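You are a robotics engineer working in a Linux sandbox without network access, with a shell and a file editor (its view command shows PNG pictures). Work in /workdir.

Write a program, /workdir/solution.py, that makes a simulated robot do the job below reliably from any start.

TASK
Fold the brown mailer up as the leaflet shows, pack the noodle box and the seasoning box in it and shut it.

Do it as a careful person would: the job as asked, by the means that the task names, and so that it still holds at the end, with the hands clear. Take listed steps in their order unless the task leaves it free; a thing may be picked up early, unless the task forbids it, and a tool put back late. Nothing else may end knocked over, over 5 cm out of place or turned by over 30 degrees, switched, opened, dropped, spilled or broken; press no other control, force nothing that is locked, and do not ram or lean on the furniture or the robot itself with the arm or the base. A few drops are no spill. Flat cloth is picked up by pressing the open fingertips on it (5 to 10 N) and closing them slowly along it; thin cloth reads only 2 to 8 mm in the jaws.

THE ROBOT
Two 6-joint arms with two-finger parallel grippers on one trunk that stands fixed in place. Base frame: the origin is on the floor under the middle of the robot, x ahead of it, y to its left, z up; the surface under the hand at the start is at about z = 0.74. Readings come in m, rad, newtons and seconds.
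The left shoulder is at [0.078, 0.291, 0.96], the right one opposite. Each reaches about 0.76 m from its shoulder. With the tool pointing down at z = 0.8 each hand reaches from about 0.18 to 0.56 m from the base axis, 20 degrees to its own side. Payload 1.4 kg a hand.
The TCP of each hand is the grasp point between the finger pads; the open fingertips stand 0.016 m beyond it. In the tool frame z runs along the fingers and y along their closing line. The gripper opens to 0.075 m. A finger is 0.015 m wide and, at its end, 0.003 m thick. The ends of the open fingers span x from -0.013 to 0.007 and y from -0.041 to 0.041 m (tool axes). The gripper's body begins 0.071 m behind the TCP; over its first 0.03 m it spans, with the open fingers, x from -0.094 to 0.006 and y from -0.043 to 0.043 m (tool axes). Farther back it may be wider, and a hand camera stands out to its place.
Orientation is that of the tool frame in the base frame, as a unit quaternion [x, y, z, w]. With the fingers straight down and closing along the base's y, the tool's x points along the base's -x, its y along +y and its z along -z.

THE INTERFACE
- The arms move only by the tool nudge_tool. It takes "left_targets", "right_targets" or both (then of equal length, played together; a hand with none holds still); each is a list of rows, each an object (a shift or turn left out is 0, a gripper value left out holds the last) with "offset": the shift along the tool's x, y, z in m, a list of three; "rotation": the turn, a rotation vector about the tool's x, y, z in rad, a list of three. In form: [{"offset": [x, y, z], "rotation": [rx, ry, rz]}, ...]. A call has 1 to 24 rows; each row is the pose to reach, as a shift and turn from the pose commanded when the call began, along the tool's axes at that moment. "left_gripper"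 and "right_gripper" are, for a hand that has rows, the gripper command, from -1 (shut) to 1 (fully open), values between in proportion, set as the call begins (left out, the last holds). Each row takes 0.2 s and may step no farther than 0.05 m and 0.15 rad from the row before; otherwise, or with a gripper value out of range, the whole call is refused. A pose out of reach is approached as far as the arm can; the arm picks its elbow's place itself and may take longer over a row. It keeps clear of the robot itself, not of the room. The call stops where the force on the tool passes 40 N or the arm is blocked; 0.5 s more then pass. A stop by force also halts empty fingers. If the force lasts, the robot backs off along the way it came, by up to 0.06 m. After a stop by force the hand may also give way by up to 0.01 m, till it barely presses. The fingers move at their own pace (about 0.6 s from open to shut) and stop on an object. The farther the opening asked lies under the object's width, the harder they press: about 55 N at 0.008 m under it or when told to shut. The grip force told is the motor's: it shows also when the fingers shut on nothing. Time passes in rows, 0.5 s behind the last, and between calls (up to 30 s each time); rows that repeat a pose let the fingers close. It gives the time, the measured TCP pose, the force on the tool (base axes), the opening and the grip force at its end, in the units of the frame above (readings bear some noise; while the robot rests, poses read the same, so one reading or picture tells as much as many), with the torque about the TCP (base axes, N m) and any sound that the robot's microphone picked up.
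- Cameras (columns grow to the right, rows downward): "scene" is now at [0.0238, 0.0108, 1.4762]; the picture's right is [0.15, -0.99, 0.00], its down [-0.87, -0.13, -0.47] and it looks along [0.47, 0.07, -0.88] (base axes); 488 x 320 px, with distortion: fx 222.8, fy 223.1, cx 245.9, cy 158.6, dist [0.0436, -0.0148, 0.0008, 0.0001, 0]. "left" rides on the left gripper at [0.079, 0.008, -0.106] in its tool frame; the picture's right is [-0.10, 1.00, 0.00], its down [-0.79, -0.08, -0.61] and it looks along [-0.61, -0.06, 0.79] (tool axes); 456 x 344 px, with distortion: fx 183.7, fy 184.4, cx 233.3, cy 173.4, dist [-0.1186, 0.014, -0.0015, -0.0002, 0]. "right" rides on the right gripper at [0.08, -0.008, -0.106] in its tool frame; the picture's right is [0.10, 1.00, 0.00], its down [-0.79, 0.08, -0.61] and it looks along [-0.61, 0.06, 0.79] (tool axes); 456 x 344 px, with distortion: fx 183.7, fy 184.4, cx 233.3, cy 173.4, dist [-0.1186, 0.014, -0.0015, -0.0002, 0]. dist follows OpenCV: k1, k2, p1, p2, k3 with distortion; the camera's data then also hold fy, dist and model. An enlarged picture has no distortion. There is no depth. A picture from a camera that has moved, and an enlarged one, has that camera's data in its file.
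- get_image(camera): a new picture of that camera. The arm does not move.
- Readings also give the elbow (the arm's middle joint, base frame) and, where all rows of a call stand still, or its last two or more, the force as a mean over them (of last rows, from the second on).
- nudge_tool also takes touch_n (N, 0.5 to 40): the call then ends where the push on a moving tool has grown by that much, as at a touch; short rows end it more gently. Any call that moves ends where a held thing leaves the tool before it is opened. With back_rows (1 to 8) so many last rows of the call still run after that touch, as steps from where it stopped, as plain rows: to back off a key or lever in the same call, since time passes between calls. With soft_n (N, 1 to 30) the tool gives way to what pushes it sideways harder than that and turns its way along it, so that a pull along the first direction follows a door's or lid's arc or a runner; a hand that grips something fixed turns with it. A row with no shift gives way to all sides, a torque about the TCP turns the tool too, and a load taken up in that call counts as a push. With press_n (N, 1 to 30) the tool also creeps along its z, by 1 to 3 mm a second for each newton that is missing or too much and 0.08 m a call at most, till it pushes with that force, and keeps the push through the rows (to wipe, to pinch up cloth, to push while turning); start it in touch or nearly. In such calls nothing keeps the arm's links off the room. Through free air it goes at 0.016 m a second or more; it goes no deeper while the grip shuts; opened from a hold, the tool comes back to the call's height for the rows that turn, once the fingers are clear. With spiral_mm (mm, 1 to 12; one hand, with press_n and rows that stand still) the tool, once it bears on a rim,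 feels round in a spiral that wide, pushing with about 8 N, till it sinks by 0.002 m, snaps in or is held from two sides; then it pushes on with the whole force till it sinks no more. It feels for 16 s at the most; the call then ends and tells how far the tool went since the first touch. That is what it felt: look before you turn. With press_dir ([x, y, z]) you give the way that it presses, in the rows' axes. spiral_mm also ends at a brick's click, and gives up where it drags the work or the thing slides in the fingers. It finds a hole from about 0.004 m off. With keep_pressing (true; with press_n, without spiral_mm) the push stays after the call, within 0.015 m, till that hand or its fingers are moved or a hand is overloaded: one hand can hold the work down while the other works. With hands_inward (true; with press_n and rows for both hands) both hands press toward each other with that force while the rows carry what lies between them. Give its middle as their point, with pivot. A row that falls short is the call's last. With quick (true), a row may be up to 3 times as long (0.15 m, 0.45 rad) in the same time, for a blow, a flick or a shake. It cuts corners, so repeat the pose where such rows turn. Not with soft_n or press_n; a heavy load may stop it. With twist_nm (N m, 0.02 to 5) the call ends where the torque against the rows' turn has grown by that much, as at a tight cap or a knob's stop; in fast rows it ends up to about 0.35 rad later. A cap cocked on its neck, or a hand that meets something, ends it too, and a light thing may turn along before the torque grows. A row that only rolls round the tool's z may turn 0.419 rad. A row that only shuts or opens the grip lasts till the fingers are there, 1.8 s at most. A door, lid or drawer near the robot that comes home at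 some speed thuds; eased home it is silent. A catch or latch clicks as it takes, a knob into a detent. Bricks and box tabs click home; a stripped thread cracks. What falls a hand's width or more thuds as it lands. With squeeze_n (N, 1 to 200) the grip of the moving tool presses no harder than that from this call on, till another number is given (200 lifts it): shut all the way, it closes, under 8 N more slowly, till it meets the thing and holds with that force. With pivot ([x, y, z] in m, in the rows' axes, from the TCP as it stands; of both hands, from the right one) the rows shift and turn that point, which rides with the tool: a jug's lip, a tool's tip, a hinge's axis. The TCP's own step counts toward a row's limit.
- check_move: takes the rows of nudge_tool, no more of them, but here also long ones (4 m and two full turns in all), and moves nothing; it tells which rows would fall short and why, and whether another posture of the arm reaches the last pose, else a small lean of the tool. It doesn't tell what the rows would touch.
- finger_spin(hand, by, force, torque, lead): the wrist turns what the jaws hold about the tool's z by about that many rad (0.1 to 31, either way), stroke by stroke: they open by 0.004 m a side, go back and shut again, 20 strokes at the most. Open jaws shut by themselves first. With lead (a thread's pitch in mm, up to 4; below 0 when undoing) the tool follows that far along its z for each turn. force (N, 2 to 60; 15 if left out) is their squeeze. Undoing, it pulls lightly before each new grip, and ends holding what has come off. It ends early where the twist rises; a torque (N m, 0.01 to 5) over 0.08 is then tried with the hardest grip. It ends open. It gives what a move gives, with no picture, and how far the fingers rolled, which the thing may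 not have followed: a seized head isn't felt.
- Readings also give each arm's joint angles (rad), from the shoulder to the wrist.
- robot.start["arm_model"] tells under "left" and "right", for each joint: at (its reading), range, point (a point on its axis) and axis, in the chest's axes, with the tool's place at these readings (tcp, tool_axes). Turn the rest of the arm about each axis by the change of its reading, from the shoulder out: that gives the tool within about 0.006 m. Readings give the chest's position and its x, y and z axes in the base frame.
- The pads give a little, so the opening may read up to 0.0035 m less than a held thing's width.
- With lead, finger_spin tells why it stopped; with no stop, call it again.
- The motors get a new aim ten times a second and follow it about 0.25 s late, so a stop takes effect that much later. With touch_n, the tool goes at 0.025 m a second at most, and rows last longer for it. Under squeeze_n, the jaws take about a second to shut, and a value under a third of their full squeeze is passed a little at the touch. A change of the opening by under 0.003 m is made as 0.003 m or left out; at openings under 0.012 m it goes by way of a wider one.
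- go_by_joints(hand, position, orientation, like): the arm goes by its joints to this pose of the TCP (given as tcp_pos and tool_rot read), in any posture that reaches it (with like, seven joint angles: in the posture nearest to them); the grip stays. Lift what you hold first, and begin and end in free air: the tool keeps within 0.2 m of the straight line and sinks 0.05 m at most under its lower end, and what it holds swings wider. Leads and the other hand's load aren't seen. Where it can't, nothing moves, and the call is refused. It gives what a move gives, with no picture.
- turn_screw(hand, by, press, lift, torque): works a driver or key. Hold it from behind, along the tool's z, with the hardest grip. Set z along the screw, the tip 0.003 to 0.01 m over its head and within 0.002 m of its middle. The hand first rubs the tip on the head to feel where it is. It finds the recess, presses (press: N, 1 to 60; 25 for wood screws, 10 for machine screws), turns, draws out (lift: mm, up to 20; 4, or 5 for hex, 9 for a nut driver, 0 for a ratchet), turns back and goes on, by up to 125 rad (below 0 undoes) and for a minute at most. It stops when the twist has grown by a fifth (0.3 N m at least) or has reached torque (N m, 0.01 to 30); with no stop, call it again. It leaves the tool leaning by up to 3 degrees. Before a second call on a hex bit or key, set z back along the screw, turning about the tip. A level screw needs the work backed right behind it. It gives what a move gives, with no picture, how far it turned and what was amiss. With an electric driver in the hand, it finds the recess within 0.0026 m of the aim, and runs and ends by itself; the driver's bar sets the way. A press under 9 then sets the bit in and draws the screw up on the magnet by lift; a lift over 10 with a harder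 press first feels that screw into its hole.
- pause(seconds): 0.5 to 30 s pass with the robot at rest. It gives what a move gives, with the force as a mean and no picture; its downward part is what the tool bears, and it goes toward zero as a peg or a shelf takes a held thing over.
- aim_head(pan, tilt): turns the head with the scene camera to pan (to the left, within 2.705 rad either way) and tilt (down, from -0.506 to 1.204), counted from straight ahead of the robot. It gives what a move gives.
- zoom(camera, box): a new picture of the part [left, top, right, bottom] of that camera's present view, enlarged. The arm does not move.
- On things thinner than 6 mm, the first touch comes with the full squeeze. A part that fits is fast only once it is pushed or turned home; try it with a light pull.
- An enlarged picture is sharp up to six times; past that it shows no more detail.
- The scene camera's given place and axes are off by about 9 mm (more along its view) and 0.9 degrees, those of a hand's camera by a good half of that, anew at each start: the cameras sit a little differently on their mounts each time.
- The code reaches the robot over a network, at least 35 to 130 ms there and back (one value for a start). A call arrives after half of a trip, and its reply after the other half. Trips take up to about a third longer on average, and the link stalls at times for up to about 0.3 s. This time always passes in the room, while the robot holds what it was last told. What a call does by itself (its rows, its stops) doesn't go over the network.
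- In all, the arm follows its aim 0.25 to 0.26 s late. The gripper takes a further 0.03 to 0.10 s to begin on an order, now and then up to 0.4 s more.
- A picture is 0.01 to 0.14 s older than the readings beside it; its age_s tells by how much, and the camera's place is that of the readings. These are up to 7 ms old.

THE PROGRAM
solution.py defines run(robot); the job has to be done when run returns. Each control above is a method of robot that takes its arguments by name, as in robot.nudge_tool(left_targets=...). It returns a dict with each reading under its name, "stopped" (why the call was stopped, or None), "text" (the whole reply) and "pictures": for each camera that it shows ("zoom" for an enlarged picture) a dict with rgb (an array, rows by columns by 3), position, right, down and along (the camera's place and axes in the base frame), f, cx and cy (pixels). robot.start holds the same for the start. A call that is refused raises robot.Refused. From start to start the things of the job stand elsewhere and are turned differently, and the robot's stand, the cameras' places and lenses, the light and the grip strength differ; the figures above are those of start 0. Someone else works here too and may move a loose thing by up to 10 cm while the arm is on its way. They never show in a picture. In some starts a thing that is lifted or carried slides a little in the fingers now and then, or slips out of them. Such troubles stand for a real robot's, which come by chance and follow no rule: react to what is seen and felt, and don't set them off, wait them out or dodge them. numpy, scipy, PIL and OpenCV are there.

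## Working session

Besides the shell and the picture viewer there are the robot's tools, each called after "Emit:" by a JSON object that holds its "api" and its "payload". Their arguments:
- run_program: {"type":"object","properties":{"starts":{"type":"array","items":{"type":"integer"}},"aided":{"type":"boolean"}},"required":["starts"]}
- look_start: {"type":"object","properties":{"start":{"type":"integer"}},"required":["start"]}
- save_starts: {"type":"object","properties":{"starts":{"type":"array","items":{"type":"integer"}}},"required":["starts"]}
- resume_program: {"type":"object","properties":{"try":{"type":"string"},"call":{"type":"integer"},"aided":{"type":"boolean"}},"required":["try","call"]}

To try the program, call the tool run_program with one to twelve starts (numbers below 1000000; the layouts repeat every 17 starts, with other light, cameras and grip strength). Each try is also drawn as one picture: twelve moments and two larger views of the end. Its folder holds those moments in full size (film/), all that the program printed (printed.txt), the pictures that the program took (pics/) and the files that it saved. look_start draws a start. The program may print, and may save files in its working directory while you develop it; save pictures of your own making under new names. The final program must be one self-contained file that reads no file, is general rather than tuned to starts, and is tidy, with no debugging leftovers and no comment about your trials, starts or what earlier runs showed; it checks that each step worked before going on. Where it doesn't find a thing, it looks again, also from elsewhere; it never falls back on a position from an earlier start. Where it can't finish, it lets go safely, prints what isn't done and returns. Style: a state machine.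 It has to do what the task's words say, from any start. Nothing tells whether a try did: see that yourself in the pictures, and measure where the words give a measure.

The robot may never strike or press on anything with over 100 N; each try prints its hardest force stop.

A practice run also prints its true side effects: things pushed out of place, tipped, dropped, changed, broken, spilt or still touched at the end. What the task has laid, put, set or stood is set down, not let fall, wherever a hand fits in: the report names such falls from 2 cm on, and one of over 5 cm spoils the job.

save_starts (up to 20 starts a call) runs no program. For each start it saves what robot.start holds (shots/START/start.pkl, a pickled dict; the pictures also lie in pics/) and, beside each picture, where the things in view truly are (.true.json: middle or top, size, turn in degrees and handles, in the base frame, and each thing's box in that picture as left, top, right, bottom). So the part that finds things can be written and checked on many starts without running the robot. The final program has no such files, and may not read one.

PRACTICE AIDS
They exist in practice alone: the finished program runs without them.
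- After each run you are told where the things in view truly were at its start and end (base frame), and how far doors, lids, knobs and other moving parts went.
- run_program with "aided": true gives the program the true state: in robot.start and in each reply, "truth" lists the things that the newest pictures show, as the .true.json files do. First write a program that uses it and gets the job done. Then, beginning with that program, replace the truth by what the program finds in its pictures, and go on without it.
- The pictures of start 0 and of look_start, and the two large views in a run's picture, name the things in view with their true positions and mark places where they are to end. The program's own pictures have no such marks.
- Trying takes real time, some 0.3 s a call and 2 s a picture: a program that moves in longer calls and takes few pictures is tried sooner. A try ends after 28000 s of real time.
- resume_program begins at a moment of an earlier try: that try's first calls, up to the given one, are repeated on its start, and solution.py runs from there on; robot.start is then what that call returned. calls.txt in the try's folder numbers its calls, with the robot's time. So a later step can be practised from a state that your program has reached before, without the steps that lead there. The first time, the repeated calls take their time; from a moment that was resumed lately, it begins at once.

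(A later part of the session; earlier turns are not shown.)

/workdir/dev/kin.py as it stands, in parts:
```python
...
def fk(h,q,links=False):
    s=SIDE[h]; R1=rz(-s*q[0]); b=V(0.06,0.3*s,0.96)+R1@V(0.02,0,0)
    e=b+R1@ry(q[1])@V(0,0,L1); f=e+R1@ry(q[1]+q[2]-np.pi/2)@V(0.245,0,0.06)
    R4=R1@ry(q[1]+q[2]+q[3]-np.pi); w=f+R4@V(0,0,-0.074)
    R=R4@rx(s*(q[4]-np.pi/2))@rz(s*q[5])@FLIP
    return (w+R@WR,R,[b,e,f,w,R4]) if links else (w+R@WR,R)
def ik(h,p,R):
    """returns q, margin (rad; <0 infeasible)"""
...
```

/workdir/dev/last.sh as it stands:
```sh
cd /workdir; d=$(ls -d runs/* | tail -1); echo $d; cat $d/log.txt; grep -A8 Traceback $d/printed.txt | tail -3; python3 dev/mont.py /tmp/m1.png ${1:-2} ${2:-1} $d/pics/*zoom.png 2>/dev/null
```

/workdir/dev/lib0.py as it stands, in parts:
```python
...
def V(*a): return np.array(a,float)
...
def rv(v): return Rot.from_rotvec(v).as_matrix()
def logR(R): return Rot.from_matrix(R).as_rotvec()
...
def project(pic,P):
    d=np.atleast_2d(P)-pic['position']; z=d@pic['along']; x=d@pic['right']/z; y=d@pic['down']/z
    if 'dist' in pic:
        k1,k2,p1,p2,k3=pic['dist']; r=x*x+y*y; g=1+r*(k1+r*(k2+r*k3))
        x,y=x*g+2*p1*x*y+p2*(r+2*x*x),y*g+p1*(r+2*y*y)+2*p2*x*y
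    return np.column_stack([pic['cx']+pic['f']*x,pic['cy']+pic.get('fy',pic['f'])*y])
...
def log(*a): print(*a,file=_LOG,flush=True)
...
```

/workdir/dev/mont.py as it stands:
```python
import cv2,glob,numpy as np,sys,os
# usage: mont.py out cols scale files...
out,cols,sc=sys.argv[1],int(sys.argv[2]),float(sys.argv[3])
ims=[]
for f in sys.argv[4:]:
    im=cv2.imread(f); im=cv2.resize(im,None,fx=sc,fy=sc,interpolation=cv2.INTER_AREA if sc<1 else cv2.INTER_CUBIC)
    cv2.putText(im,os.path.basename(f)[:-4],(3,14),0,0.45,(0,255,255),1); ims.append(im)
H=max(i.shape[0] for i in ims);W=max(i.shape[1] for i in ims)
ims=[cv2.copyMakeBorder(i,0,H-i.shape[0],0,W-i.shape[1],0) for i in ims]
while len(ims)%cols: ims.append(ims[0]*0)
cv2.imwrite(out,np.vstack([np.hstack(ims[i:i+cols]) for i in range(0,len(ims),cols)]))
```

```bash
cd /workdir && sh dev/last.sh
```

```text
runs/016_start14
l [ 30. -51.  12.] [ 27.1 -46.9  15.4] F [-1.  1.  2.] M[0.418, 0.219, 0.741] y57.0 t0  
l [ 30. -51. -10.] [ 28.3 -49.4   1.5] F [-1.  4. 14.] M[0.418, 0.219, 0.741] y57.0 t0  
l [ 30. -51. -10.] [ 26.8 -44.3   1.4] F [-1.  6. 14.] M[0.423, 0.216, 0.742] y56.0 t0  
0.0 42.5
l [ 30. -51. -10.] [ 26.4 -44.9  -3.6] F [ 3. -1.  8.] M[0.423, 0.216, 0.742] y56.0 t0  
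5 0.0 [0.08, 0.0, 0.06]
l [ 30. -51. -10.] [ 27.  -45.5  -6.9] F [ 2. -3.  3.] M[0.423, 0.216, 0.742] y56.0 t0  
10 0.0 [0.04, 0.03, 0.06]
l [ 30. -51. -10.] [ 28.4 -45.8 -11.7] F [ 2. -3. -2.] M[0.422, 0.216, 0.742] y56.0 t0  
20 0.0 [0.09, 0.07, 0.03]
l [ 30. -51. -10.] [ 27.6 -44.2 -12.8] F [ 2. -4. -2.] M[0.422, 0.216, 0.742] y56.0 t0  
30 0.0 [0.03, 0.05, 0.05]
l [ 30. -51. -10.] [ 28.4 -45.5 -13.8] F [ 2. -2. -3.] M[0.422, 0.216, 0.742] y56.0 t0  
40 0.0 [0.04, 0.04, -0.01]
l [ 30. -51. -10.] [ 30.1 -47.9 -11.8] F [ 0. -0.  2.] M[0.422, 0.216, 0.742] y56.0 t0  
50 0.0 [0.07, 0.05, 0.01]
l [ 30. -51. -10.] [ 30.6 -53.3  -6.7] F [-1.  1.  3.] M[0.423, 0.216, 0.741] y56.0 t0  
l [ 30. -51.  80.] [ 33.9 -56.6  83.4] F [-0. -0. -2.] M[0.423, 0.216, 0.742] y56.0 t0  
l [ 30. -51.  80.] [ 31.3 -51.7  80.3] F [ 0. -1. -2.] M[0.423, 0.216, 0.742] y56.0 t0  
l [ 30. -51.  80.] [ 31.5 -51.8  80.6] F [ 0. -1. -2.] M[0.423, 0.216, 0.742] y56.0 t0  
l [ 30. -51.  80.] [ 31.7 -52.   80.9] F [ 1. -1. -2.] M[0.423, 0.216, 0.742] y56.0 t0  
47.631986141204834
```

View /tmp/m1.png

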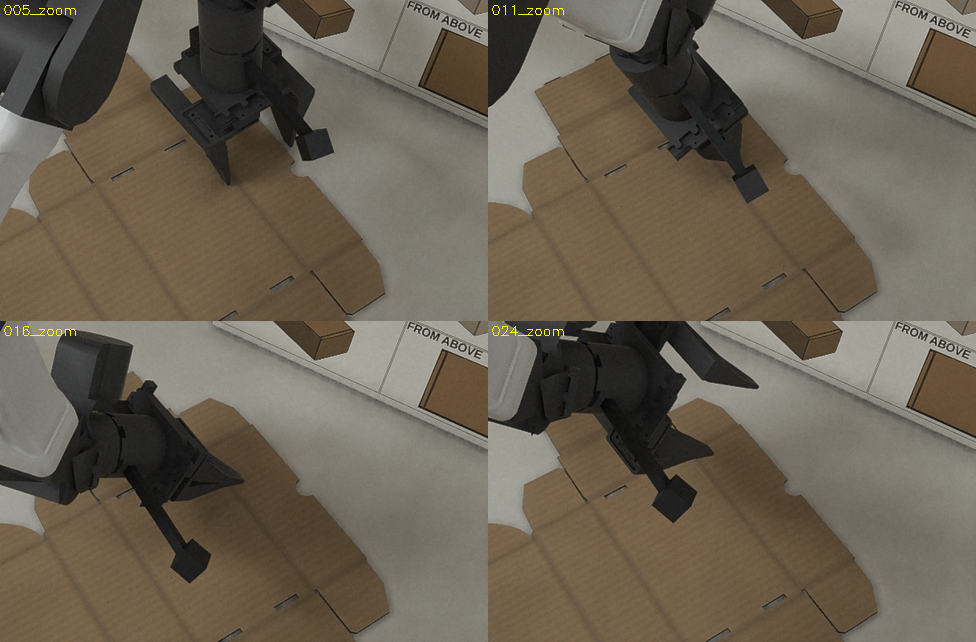

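```bash
cd /workdir && python3 - <<'EOF'
import pickle,numpy as np,cv2
ims=[]
for i in range(17):
    s=pickle.load(open(f'shots/{i}/start.pkl','rb')); im=s['pictures']['scene']['rgb']; ims.append(cv2.resize(im,(366,240),interpolation=cv2.INTER_AREA))
ims=ims[:16]
cv2.imwrite('/tmp/a.png',np.vstack([np.hstack(ims[i*4:i*4+4]) for i in range(4)])[:,:,::-1])
ims=[]
for st in(2,8):
    d=pickle.load(open(f'runs/015_start{st}/out.pkl','rb'))
    ims+=[d['out'][k]['pic']['rgb'] for k in(0,3,18)]
    print({k:v for k,v in d['out'][0]['pic'].items() if k!='rgb'})
ims=[cv2.resize(i,(456,344)) for i in ims]
cv2.imwrite('/tmp/b.png',np.vstack([np.hstack(ims[i*3:i*3+3]) for i in range(2)])[:,:,::-1])
EOF
```

```text
{'position': array([0.4114, 0.198 , 0.9128]), 'right': array([ 0.6635,  0.6871, -0.2959]), 'down': array([ 0.7192, -0.4771,  0.5051]), 'along': array([ 0.2058, -0.548 , -0.8108]), 'f': 183.7, 'cx': 233.3, 'cy': 173.4, 'fy': 184.4, 'dist': array([-0.1186,  0.014 , -0.0015, -0.0002,  0.    ]), 'model': 'radial', 'age_s': 0.029}
{'position': array([ 0.2984, -0.0971,  0.9664]), 'right': array([-0.5428,  0.6989, -0.4657]), 'down': array([0.4546, 0.7108, 0.5368]), 'along': array([ 0.7062,  0.0797, -0.7035]), 'f': 183.7, 'cx': 233.3, 'cy': 173.4, 'fy': 184.4, 'dist': array([-0.1186,  0.014 , -0.0015, -0.0002,  0.    ]), 'model': 'radial', 'age_s': 0.108}
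```

View /tmp/a.png

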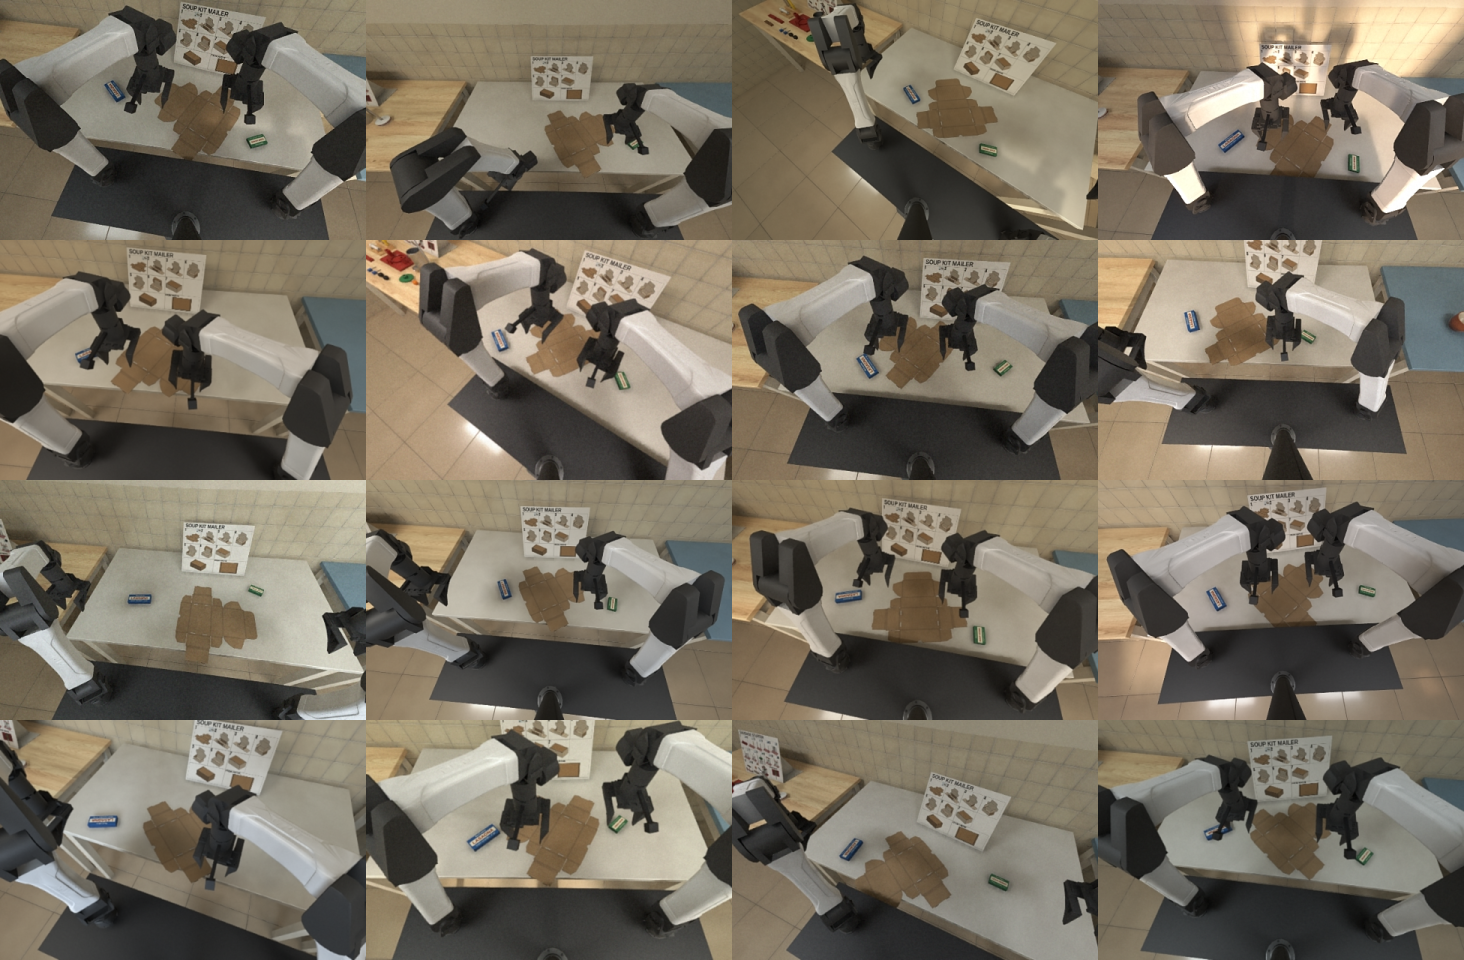

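View /tmp/b.png

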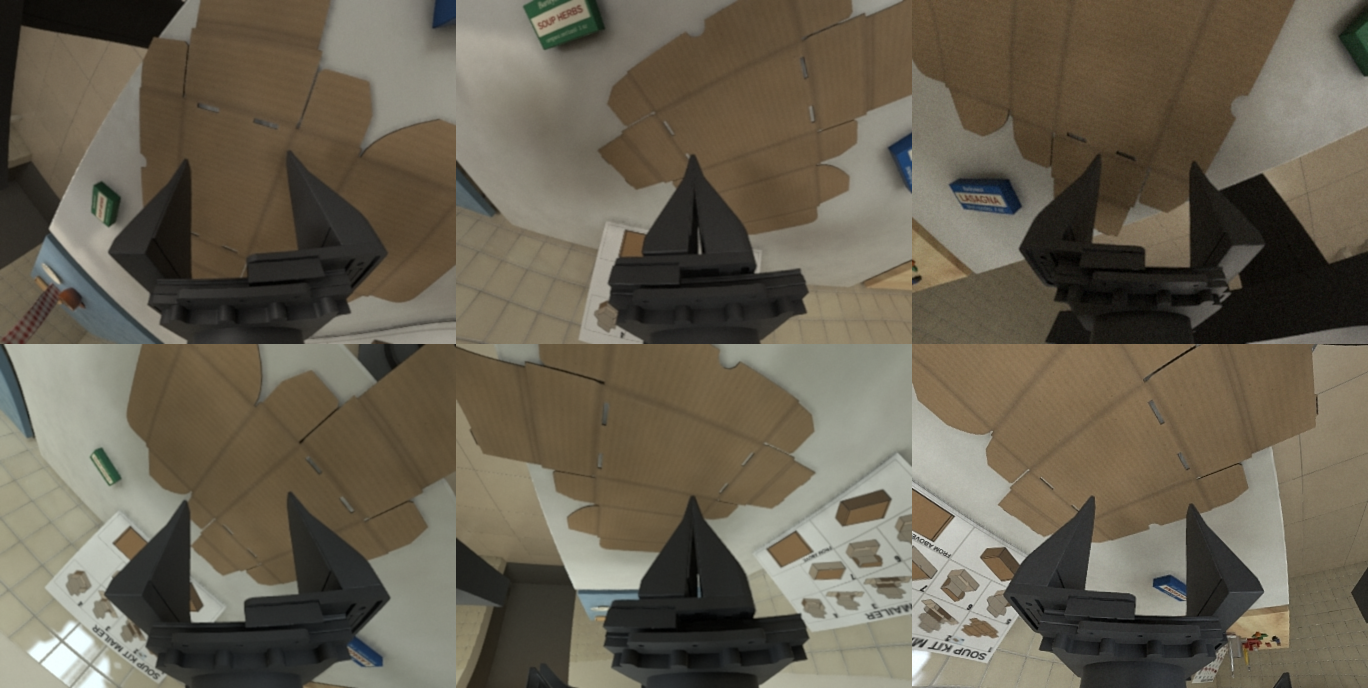

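```bash
cd /workdir && cat > dev/fit0.py <<'EOF'
import os,sys; os.chdir('/tmp')
exec(open('/workdir/dev/lib0.py').read()); exec(open('/workdir/dev/kin.py').read())
from scipy.optimize import least_squares
from scipy.ndimage import map_coordinates
HALF=[(0,-111.4),(6,-113),(9.5,-117),(10.4,-121),(95,-121),(95,-119.6),(124.6,-117.2),(149.2,-103.5),(149.2,-66.3),(145,-62.2),None,(150,-59.7),(161.4,-59.7),(161.4,-56.2),(228,-52.8),(228,-40.5),(231,-39),(231,-23.5),(228,-22),(228,22),(231,23.5),(231,39),(228,40.5),(228,52.8),(161.4,56.2),(161.4,59.7),(150,59.7),None,(145.4,62.2),(149.4,66),(149.5,103.9),(125,117.6),(95,119.8),None,(92,125.5),(102,129),(115,138),(128.5,153.5),(140.7,173.6),(140.9,210.5),(88,229.7),(87.3,237),(82.3,237),(82.4,271.3),(78.4,284.4),(69.8,291.2),(60,293.6),(0,293.6)]
def outline(step=4):
    P=[];N=[];I=[]
    for k,(a,b) in enumerate(zip(HALF,HALF[1:])):
        if a is None or b is None: continue
        a,b=V(*a),V(*b); L=np.linalg.norm(b-a)
        if L<9: continue
        t=(b-a)/L; n=V(t[1],-t[0])
        for u in np.linspace(2,L-2,max(2,int(L/step))):
            for s in(1,-1): P.append([*((a+t*u)*[s,1]),0]); N.append([*(n*[s,1]),0]); I.append(k*s)
    return np.array(P)/1000,np.array(N),np.array(I)
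OP,ON,OI=outline()
def feat(pic):
    im=cv2.GaussianBlur(pic['rgb'].astype(np.float32),(0,0),0.7)+4
    return np.log(im[...,0]/im[...,2]),im.mean(2)
def moved(pic,x):
    Q=rv(x[3:]); d=dict(pic); d['position']=pic['position']+x[:3]
    for k in('right','down','along'): d[k]=Q@pic[k]
    return d
def valid(pic,P):
    d=P-pic['position']; z=d@pic['along']; ok=(z>0.03)&(np.linalg.norm(d,axis=1)<2.2*z)
    uv=project(pic,P); H,W=pic['rgb'].shape[:2]
    return ok&(uv[:,0]>3)&(uv[:,0]<W-4)&(uv[:,1]>3)&(uv[:,1]<H-4)
def measure(pic,F,P,N,w):
    s,g=F; ok=valid(pic,P); idx=np.flatnonzero(ok); uv=project(pic,P[idx])
    T=np.cross(N[idx],[0,0,1.]); t=project(pic,P[idx]+T*1e-3)-uv; n=np.column_stack([t[:,1],-t[:,0]]); n/=np.linalg.norm(n,axis=1)[:,None]
    n*=np.sign(((project(pic,P[idx]+N[idx]*1e-3)-uv)*n).sum(1))[:,None]
    d=np.arange(-w-3,w+3.01,0.5); X=uv[:,None]+n[:,None]*d[None,:,None]
    S=map_coordinates(s,[X[...,1],X[...,0]],order=1,mode='nearest'); G=map_coordinates(g,[X[...,1],X[...,0]],order=1,mode='nearest')
    D=(S[:,:-8]+S[:,2:-6]-S[:,6:-2]-S[:,8:])/2; D=D*(G[:,8:]>0.95*G[:,:-8]); dd=d[4:-4]
    k=np.clip(D.argmax(1),1,D.shape[1]-2); r=np.arange(len(k)); a,b,c=D[r,k-1],D[r,k],D[r,k+1]
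    off=dd[k]+0.5*np.clip((a-c)/(2*(a-2*b+c)-1e-9),-1,1); good=(b>0.25)&(a>0.1)&(c>0.1)
    return idx[good],(uv+n*off[:,None])[good],n[good]
def fitcam(pic,c,M,z=0.0015):
    P=(OP+V(0,0,z))@M.T+c; N=ON@M.T; F=feat(pic); x=np.zeros(6)
    for w in(30,20,12,8,5,3,3):
        i,uv,n=measure(moved(pic,x),F,P,N,w)
        f=lambda x: np.r_[((project(moved(pic,x),P[i])-uv)*n).sum(1),x[:3]/0.01,x[3:]/0.05]
        r=least_squares(f,x,loss='cauchy',f_scale=max(w/6,0.5),x_scale=[.01]*3+[.05]*3); x=r.x
    res=r.fun[:-6]; g=abs(res)<1.2
    return x,i[g],uv[g],n[g],res[g],np.linalg.inv(r.jac.T@r.jac)
if __name__=='__main__':
  for st in(2,8):
    d=pickle.load(open(f'/workdir/runs/015_start{st}/out.pkl','rb')); ims=[]
    for k,u in enumerate(d['out']):
        x,i,uv,n,res,C=fitcam(u['pic'],d['c'],d['M']); u['fit']=(x,i,uv,n)
        print(k,u['h'][0],len(i),'rms %.2f'%res.std(),(x[:3]*1000).round(1),np.degrees(x[3:]).round(1),(np.sqrt(np.diag(C))[:3]*500).round(1))
    pickle.dump(d,open(f'/tmp/cal{st}.pkl','wb'))
EOF
python3 dev/fit0.py
```

```text
0 l 123 rms 0.24 [ 0.6 -4.8  9.7] [4.  5.6 4. ] [0.2 0.4 0.2]
1 l 176 rms 0.20 [20.6  5.5 -6.7] [1.8 6.9 3.9] [0.5 0.6 0.3]
2 l 115 rms 0.21 [24.6  0.1 -0.4] [0.1 8.9 3.4] [0.8 0.7 0.3]
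3 l 187 rms 0.16 [10.6  0.5  0.6] [2.6 5.8 4.6] [0.5 0.5 0.3]
4 l 131 rms 0.22 [17.4 -5.6  3.6] [3.2 6.6 4.2] [1.3 0.8 0.5]
5 l 155 rms 0.21 [  2.    9.3 -12. ] [0.8 3.8 4. ] [0.3 0.4 0.2]
6 l 135 rms 0.22 [2.4 5.  1.3] [3.3 3.1 4.7] [0.3 0.3 0.3]
7 l 151 rms 0.20 [ -2.5   9.  -10.7] [1.7 5.5 4.2] [1.  0.4 0.3]
8 l 167 rms 0.20 [-4.5  2.3 -3.7] [1.5 6.2 4.3] [0.3 0.4 0.2]
9 l 196 rms 0.23 [14.5  3.7 -6.8] [1.9 4.8 4.5] [0.5 0.4 0.2]
10 l 99 rms 0.20 [-4.1 12.7 -1.6] [3.5 4.  4.9] [0.5 0.4 0.3]
11 l 177 rms 0.20 [20.5  3.7 -7. ] [3.9 5.3 4.5] [0.4 0.5 0.2]
12 l 181 rms 0.22 [19.5  1.7 -4.2] [0.5 7.5 4. ] [0.4 0.3 0.2]
13 l 185 rms 0.20 [-0.4  4.1 -5.3] [1.4 4.8 4.7] [0.2 0.3 0.3]
14 l 112 rms 0.31 [ 6.9 10.3 -5.1] [2.1 1.5 3.6] [0.4 0.3 0.4]
15 l 103 rms 0.17 [-1.7 -0.7  2.2] [2.3 6.6 4.5] [0.2 0.3 0.2]
16 r 181 rms 0.24 [-5.  -1.5 -5.1] [-2.7 -0.3  1.6] [0.5 0.6 0.5]
17 r 146 rms 0.24 [-6.6 -3.9 -3.4] [-2.6 -0.9  2.8] [0.5 0.8 0.5]
18 r 123 rms 0.26 [9.4 1.  7.9] [-3.6 -1.4  1.8] [0.7 1.  0.9]
19 r 211 rms 0.33 [-5.2 -5.8 -1.9] [-3.  -0.9  2.4] [0.2 0.3 0.4]
20 r 151 rms 0.20 [ -6.7   3.1 -10.6] [-3.3 -0.6  0.7] [0.4 0.9 0.6]
21 r 113 rms 0.22 [13.1 -0.4  3.8] [-3.  -0.5  2.9] [0.7 0.6 0.3]
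22 r 172 rms 0.23 [ 1.   1.9 10.7] [-3.8 -0.5  0.1] [0.5 0.5 1.1]
23 r 231 rms 0.23 [ 2.6 -6.6  5.2] [-3.4 -0.4  2.1] [0.5 0.6 0.3]
24 r 218 rms 0.31 [ 5.  -4.2  9.5] [-3.7 -0.7  1. ] [0.7 0.8 0.6]
25 r 222 rms 0.27 [ 2.4 -7.   4.9] [-3.2 -0.9  2.2] [0.4 0.5 0.3]
26 r 190 rms 0.25 [-9.5  1.4 -6.3] [-3.1 -1.   2.5] [0.3 0.5 0.3]
27 r 220 rms 0.23 [ 6.9 -5.2  7.9] [-3.3 -0.5  2.1] [0.5 0.5 0.3]
28 r 160 rms 0.22 [-9.1 -1.9 -6.5] [-3.1 -0.9  2.6] [0.5 0.8 0.5]
29 r 206 rms 0.28 [-8.8  3.5 -9.3] [-3.1 -1.1  0.9] [0.6 0.7 0.5]
30 r 193 rms 0.21 [-4.8  1.  -0.5] [-2.7 -0.5  2.3] [0.7 0.6 0.6]
31 r 201 rms 0.25 [-7.8 -1.  -4.4] [-2.9 -1.1  2.2] [0.2 0.3 0.2]
0 l 211 rms 0.22 [  5.   -1.6 -11.8] [ 1.7 -0.8 -0. ] [0.3 0.3 0.2]
1 l 112 rms 0.16 [  3.8  -4.5 -10.3] [ 1.6 -0.5  0.7] [0.9 1.2 1.1]
2 l 180 rms 0.24 [  3.1  -3.3 -10.1] [ 1.1 -0.8 -0.1] [0.5 0.4 0.4]
3 l 197 rms 0.21 [-0.2 -4.2 -5.9] [1.3 0.1 0. ] [0.7 0.3 0.3]
4 l 165 rms 0.28 [ 2.7 -3.7 -6.8] [ 1.5 -0.6 -0.1] [0.7 0.6 0.8]
5 l 148 rms 0.19 [-2.  -3.  -7.9] [ 1.4  0.2 -0.2] [0.5 0.3 0.2]
6 l 200 rms 0.28 [ 1.3 -3.9 -6.6] [ 1.4 -0.2 -0.1] [0.4 0.2 0.5]
7 l 174 rms 0.27 [ 3.1 -2.5 -9.2] [ 1.4 -0.5 -0.2] [0.2 0.2 0.2]
8 l 147 rms 0.30 [ 0.8 -4.6 -6.5] [ 1.5 -0.3  0. ] [0.5 0.2 0.3]
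9 l 222 rms 0.25 [ 0.9 -3.1 -6.9] [ 1.4 -0.1  0.1] [0.5 0.3 0.3]
10 l 156 rms 0.22 [ 2.6 -4.6 -9.1] [ 1.3 -0.6 -0.7] [0.4 0.3 0.4]
11 l 184 rms 0.20 [  3.3  -2.2 -14.5] [ 1.6 -0.7 -0.1] [0.4 0.4 0.2]
12 l 175 rms 0.28 [  5.1  -0.3 -13.9] [ 1.8 -0.7 -0.3] [0.2 0.3 0.1]
13 l 116 rms 0.18 [-0.9 -2.4 -5.9] [ 1.7 -0.2 -0.1] [0.7 0.3 0.4]
14 l 126 rms 0.15 [-0.8 -4.5 -8.8] [ 1.5  0.6 -0.5] [1.7 0.5 0.6]
15 l 130 rms 0.14 [ 6.3 -7.5 -9.2] [1.4 0.1 0.4] [1.4 1.1 1.2]
16 r 202 rms 0.21 [ 2.2 -3.5 -0.3] [-1.7  0.5  2.3] [0.3 0.3 0.3]
17 r 190 rms 0.22 [ 5.5 -2.6 -0.1] [-2.6  0.8  1.8] [0.4 0.3 0.5]
18 r 165 rms 0.19 [ 2.5 -4.2 -0.9] [-1.8  0.1  2.5] [0.7 0.8 0.4]
19 r 248 rms 0.23 [ 0.9 -0.9 -0.8] [-0.8  0.2  2.3] [0.2 0.3 0.1]
20 r 198 rms 0.27 [-2.4  1.5 -5.8] [-1.8  0.2  2.4] [0.3 0.3 0.2]
21 r 176 rms 0.23 [ 5.5 -3.7 -0.4] [-1.8  0.9  2.1] [0.3 0.3 0.3]
22 r 233 rms 0.19 [ 6.7  0.7 -1.1] [-2.8  0.9  1.6] [0.3 0.3 0.2]
23 r 250 rms 0.25 [-3.5 -0.5 -7.2] [-2.4  0.7  2.5] [0.2 0.2 0.2]
24 r 246 rms 0.23 [-2.8  3.  -7.8] [-2.5 -0.7  1.7] [0.4 0.3 0.2]
25 r 175 rms 0.16 [ 1.  -2.  -0.8] [-1.5  0.8  2.1] [0.5 0.6 0.2]
26 r 221 rms 0.19 [-1.3  1.8 -2.1] [-1.  -0.5  1.9] [0.3 0.3 0.2]
27 r 222 rms 0.26 [-1.5  0.  -5. ] [-1.7 -0.   2.3] [0.2 0.2 0.1]
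28 r 225 rms 0.26 [ 0.6 -0.9 -1. ] [-1.1  0.7  2.2] [0.2 0.2 0.2]
29 r 147 rms 0.21 [ 8.  -1.2 -0.8] [-2.6  0.6  2. ] [0.3 0.6 0.3]
30 r 222 rms 0.27 [-2.7 -0.3 -6.3] [-2.   0.5  2.6] [0.3 0.2 0.2]
31 r 178 rms 0.26 [ 5.2 -0.3 -1.3] [-1.8  1.   2.3] [0.4 0.2 0.2]
```

```bash
cd /workdir && cat > dev/fit1.py <<'EOF'
exec(open('/workdir/dev/fit0.py').read().split("if __name__")[0])
def axes(h,q):
    p,R=fk(h,q); J=[]
    for i in range(6):
        d=np.zeros(6); d[i]=1e-5; p1,R1=fk(h,q+d); J.append(np.r_[p1-p,logR(R1@R.T)]/1e-5)
    return np.array(J).T
def grav(h,q):
    def U(q):
        p,R,(b,e,f,w,R4)=fk(h,q,True); return 9.81*(1.2*(b+e)[2]/2+1.0*(e+f)[2]/2+0.4*(f+w)[2]/2+0.9*(p+R@V(-0.04,0,-0.11))[2])
    return np.array([-(U(q+1e-5*np.eye(6)[i])-U(q))/1e-5 for i in range(6)])
for st in(2,8):
    d=pickle.load(open(f'/tmp/cal{st}.pkl','rb'))
    for h in('left','right'):
        O=[u for u in d['out'] if u['h']==h]
        for u in O:
            u['g']=grav(h,u['q']); u['qc']=ik(h,*u['cmd'])[0]
            p,R=u['pose']; pic=u['pic']; u['cp']=R.T@(pic['position']-p); u['cR']=R.T@np.column_stack([pic['right'],pic['down'],pic['along']])
            u['q']=ik(h,p,R)[0]
            t=moved(pic,u['fit'][0]); u['tp']=t['position']; u['tR']=np.column_stack([t['right'],t['down'],t['along']])
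        for name,mask in(('off+cam',[1]*12+[0]*18),('off+cam+base',[1]*18+[0]*12),('+grav',[1]*24+[0]*6),('+play',[1]*30)):
            mask=np.array(mask)
            def res(x):
                x=x*mask; out=[]
                for u in O:
                    p,R=fk(h,u['q']+x[:6]+x[18:24]*u['g']+x[24:30]*np.tanh(u['g']/0.03))
                    B=rv(x[15:18]); p=d['c']+B@(p-d['c'])+x[12:15]; R=B@R
                    cp=p+R@(u['cp']+x[6:9]); cR=R@rv(x[9:12])@u['cR']
                    out.append(np.r_[(cp-u['tp'])*1000,np.degrees(logR(cR@u['tR'].T))*3])
                return np.array(out)
            pr=np.r_[[0.1]*6,[0.005]*3,[0.01]*3,[0.002]*3,0.002,0.002,0.01,[0.05]*6,[0.02]*6]
            r=least_squares(lambda x:np.r_[res(x).ravel(),0.5*x/pr],np.zeros(30),x_scale=pr); x=r.x*mask; e=res(r.x)
            print(st,h,name,'rms mm',e[:,:3].std(0).round(2),'deg',(e[:,3:].std(0)/3).round(2))
            if name in('+play','+grav'): print('   off',np.degrees(x[:6]).round(2),'cam',(x[6:9]*1000).round(1),np.degrees(x[9:12]).round(2),'base',(x[12:15]*1000).round(1),np.degrees(x[15:18]).round(2),'\n   grav',np.degrees(x[18:24]).round(2),'play',np.degrees(x[24:]).round(2))
print(np.array([u['g'] for u in O]).round(2))
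EOF
python3 dev/fit1.py
```

```text
2 left off+cam rms mm [2.58 3.92 2.41] deg [0.52 0.55 0.19]
2 left off+cam+base rms mm [0.87 0.69 0.55] deg [0.11 0.25 0.17]
2 left +grav rms mm [0.81 0.67 0.56] deg [0.13 0.14 0.17]
   off [-1.45 -0.38 -0.52  5.85 -0.37  4.98] cam [-1.7 -2.7  5.6] [-0.3   0.18  0.03] base [12.6 -5.  -5.3] [ 0.11  0.03 -1.69] 
   grav [0.   0.02 0.09 0.6  0.12 1.28] play [0. 0. 0. 0. 0. 0.]
2 left +play rms mm [0.8  0.69 0.56] deg [0.12 0.14 0.16]
   off [-1.44 -0.37 -0.49  5.88 -0.36  4.99] cam [-1.7 -2.7  5.7] [-0.29  0.17  0.03] base [12.6 -5.  -5.3] [ 0.11  0.04 -1.7 ] 
   grav [-0.    0.02  0.09  0.37 -0.04  0.08] play [-0.   -0.01 -0.02  0.08  0.02  0.11]
2 right off+cam rms mm [1.69 1.62 1.25] deg [0.25 0.18 0.13]
2 right off+cam+base rms mm [0.7  0.72 0.5 ] deg [0.15 0.1  0.14]
2 right +grav rms mm [0.71 0.71 0.49] deg [0.12 0.09 0.13]
   off [ 0.59  0.61 -0.19  1.27  2.67 -1.41] cam [ 6.9 -2.2 -4.2] [-0.54  0.08  0.02] base [ 5.6  4.2 -2.1] [-0.18 -0.1   0.58] 
   grav [ 0.   -0.06  0.11  0.15  0.35  4.32] play [0. 0. 0. 0. 0. 0.]
2 right +play rms mm [0.71 0.71 0.46] deg [0.11 0.08 0.13]
   off [ 0.6   0.55 -0.18  1.32  2.67 -1.39] cam [ 7.  -2.3 -4. ] [-0.54  0.07  0.03] base [ 5.6  4.3 -1.8] [-0.16 -0.12  0.59] 
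   grav [-0.   -0.05  0.09  0.15 -0.05  0.17] play [ 0.    0.02 -0.01  0.05  0.08  0.33]
8 left off+cam rms mm [1.19 1.03 0.91] deg [0.18 0.21 0.29]
8 left off+cam+base rms mm [0.67 0.92 0.73] deg [0.16 0.2  0.24]
8 left +grav rms mm [0.57 0.81 0.62] deg [0.15 0.19 0.24]
   off [-0.03 -0.79 -0.49  1.04  0.92 -0.2 ] cam [-3.2 -2.3  4.5] [ 0.26 -0.34  0.08] base [ 3.  -2.3 -4.6] [ 0.19 -0.47 -0.08] 
   grav [0.   0.09 0.09 0.58 0.33 2.48] play [0. 0. 0. 0. 0. 0.]
8 left +play rms mm [0.57 0.75 0.59] deg [0.14 0.18 0.24]
   off [-0.01 -0.92 -0.37  1.03  0.95 -0.18] cam [-3.2 -2.3  4.5] [ 0.28 -0.3   0.08] base [ 3.  -2.2 -4.9] [ 0.19 -0.43 -0.08] 
   grav [ 0.    0.1   0.07  0.5  -0.79 -0.32] play [-0.   -0.04 -0.01  0.05  0.27  0.2 ]
8 right off+cam rms mm [1.51 1.48 1.14] deg [0.14 0.17 0.22]
8 right off+cam+base rms mm [0.75 0.5  0.6 ] deg [0.14 0.15 0.19]
8 right +grav rms mm [0.67 0.49 0.54] deg [0.11 0.14 0.16]
   off [-0.03 -0.15  0.55  1.13  0.59 -1.97] cam [ 3.6  1.5 -0.9] [-0.33 -0.31 -0.05] base [ 6.   3.4 -3.6] [-0.36 -0.3   0.41] 
   grav [ 0.    0.02 -0.08  0.61  0.47  6.19] play [0. 0. 0. 0. 0. 0.]
8 right +play rms mm [0.65 0.45 0.55] deg [0.1  0.12 0.13]
   off [-0.01 -0.1   0.4   1.3   0.6  -1.96] cam [ 3.7  1.4 -0.5] [-0.32 -0.34 -0.05] base [ 5.9  3.3 -3.3] [-0.34 -0.31  0.43] 
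   grav [-0.    0.03 -0.09  0.44  0.31  0.09] play [-0.   -0.    0.02  0.07  0.01  0.64]
[[-0.    8.38  4.44  0.28 -0.06  0.01]
 [-0.    7.07  4.38  0.48 -0.2   0.02]
 [-0.    9.11  4.5   0.27 -0.03  0.  ]
 [-0.    9.84  3.97 -0.28  0.02  0.  ]
 [-0.    7.98  4.08  0.13  0.05 -0.  ]
 [-0.    9.07  4.23  0.06 -0.1   0.01]
 [-0.    8.43  3.91  0.14 -0.3   0.01]
 [-0.    8.17  4.15  0.13 -0.14 -0.  ]
 [-0.    6.91  4.56  0.67  0.14 -0.02]
 [-0.   11.21  4.43 -0.03 -0.13  0.01]
 [-0.    9.06  4.09 -0.02  0.27 -0.01]
 [-0.    8.2   3.92  0.2   0.1  -0.01]
 [-0.    8.71  3.87 -0.09 -0.1   0.01]
 [-0.    8.59  4.09  0.2  -0.14  0.01]
 [-0.    9.03  4.08 -0.04 -0.07  0.  ]
 [-0.    9.24  4.42  0.31 -0.07  0.01]]
```

```bash
cd /workdir
cat runs/016_start14/calls.txt | cut -c1-150; python3 - <<'EOF'
import os; os.chdir('/tmp')
exec(open('/workdir/dev/lib0.py').read()); exec(open('/workdir/dev/kin.py').read())
for st in(2,8):
    d=pickle.load(open(f'/tmp/cal{st}.pkl','rb'))
    for h in('left','right'):
        O=[u for u in d['out'] if u['h']==h]
        E=np.array([np.r_[np.degrees(ik(h,*u['pose'])[0]-ik(h,*u['cmd'])[0]),(u['pose'][0]-u['cmd'][0])*1000] for u in O])
        print(st,h,E.mean(0).round(2),E.std(0).round(2),sep='\n')
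        print(np.degrees(np.array([ik(h,*u['pose'])[0]-u['q'] for u in O])).mean(0).round(2))
s=pickle.load(open('/workdir/shots/2/start.pkl','rb')); print(s.keys()); print(s['arm_model']['left']); print(s['text'][-900:])
EOF
```

```text
1 3.4 s nudge_tool
2 4.4 s nudge_tool
3 5.9 s nudge_tool
4 6.0 s zoom
5 12.8 s nudge_tool
6 14.0 s nudge_tool
7 15.0 s nudge_tool
8 16.4 s nudge_tool
9 16.4 s zoom
10 17.8 s nudge_tool
11 19.2 s nudge_tool
12 20.6 s nudge_tool
13 20.6 s zoom
14 22.4 s nudge_tool
15 23.6 s nudge_tool
16 27.2 s pause
17 30.8 s pause
18 34.3 s pause
19 34.4 s zoom
2
left
[-0.02 -0.02  0.13 -0.26  0.19  0.09  0.76  0.65 -1.26]
[0.08 0.3  0.3  0.97 0.57 0.54 3.81 2.15 1.51]
[ 0.01 -0.02  0.03 -0.03 -0.02  0.  ]
2
right
[ 0.05 -0.02  0.01  0.17 -0.08 -0.18 -1.01 -0.15 -0.66]
[0.09 0.39 0.47 0.55 0.58 0.71 1.65 1.54 2.01]
[-0.   -0.   -0.01  0.02  0.    0.01]
8
left
[-0.01  0.35 -0.45  0.43 -0.02  0.09 -0.15  0.06 -1.7 ]
[0.13 0.33 0.39 0.47 0.63 0.64 1.91 1.59 2.27]
[-0.   -0.02  0.02 -0.01 -0.01 -0.01]
8
right
[-0.    0.14 -0.1   0.25 -0.07 -0.04 -0.78 -0.45 -1.02]
[0.13 0.33 0.48 0.42 0.57 0.64 1.98 1.54 1.85]
[-0.    0.03 -0.01  0.01  0.02  0.02]
dict_keys(['stopped', 'text', 'time_s', 'left_tcp_pos', 'left_tool_rot', 'left_contact_force', 'left_moment', 'left_gripper_width', 'left_gripper_force', 'left_joint angles', 'left_elbow', 'right_tcp_pos', 'right_tool_rot', 'right_contact_force', 'right_moment', 'right_gripper_width', 'right_gripper_force', 'right_joint angles', 'right_elbow', 'chest position', 'chest axes', 'head pan, tilt', 'pictures', 'arm_model'])
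{'at': [-0.79622, 0.41801, 0.0, 1.44601, 1.27095, 1.57202, -0.7861], 'range': [[-2.58309, 3.01942], [-1.53589, 2.05949], [0.0, 0.0], [0.03491, 3.05433], [-1.53589, 1.53589], [0.03491, 3.10669], [-2.05949, 2.05949]], 'point': [[0.06, 0.3, -0.0409], [0.074, 0.3143, 0.0], [0.074, 0.3143, 0.0], [0.1489, 0.3909, 0.2413], [0.3251, 0.5709, 0.2279], [0.3531, 0.5995, 0.1542], [0.3256, 0.5715, 0.1186]], 'axis': [[0.0, 0.0, -1.0], [-0.7148, 0.6994, 0.0], [0.0, 0.0, 0.0], [-0.7148, 0.6994, 0.0], [-0.7148, 0.6994, 0.0], [0.6993, 0.7148, 0.0067], [-0.0038, -0.0056, 1.0]], 'slides': [False, False, False, False, False, False, False], 'tcp': [0.2821, 0.5718, -0.0125], 'tool_axes': [[-0.9999, -0.0102, -0.0039], [-0.0102, 0.9999, 0.0056], [0.0038, 0.0056, -1.0]]}
time_s: 0.0
left_tcp_pos: [0.2822, 0.5718, 0.9476]
left_tool_rot: [-0.005, 1.0, 0.003, 0.002]
left_contact_force: [-0.5, -0.4, -0.3]
left_moment: [0.01, -0.03, -0.01]
left_gripper_width: 0.075
left_gripper_force: 0.0
left_joint angles: [-0.796, 0.417, 0.0, 1.445, 1.271, 1.573, -0.785]
left_elbow: [0.149, 0.391, 1.201]
right_tcp_pos: [0.285, -0.4205, 1.0008]
right_tool_rot: [0.006, 1.0, -0.002, -0.005]
right_contact_force: [0.6, 0.2, -0.7]
right_moment: [-0.03, 0.05, -0.01]
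right_gripper_width: 0.075
right_gripper_force: 0.1
right_joint angles: [-0.419, 0.096, 0.0, 1.644, 1.41, 1.578, -0.407]
right_elbow: [0.101, -0.318, 1.2228]
chest position: [-0.0002, -0.0002, 0.96]
chest axes: [[1.0, -0.0002, 0.0], [0.0002, 1.0, 0.0], [0.0, 0.0, 1.0]]
head pan, tilt: [0.602, 1.108]
```

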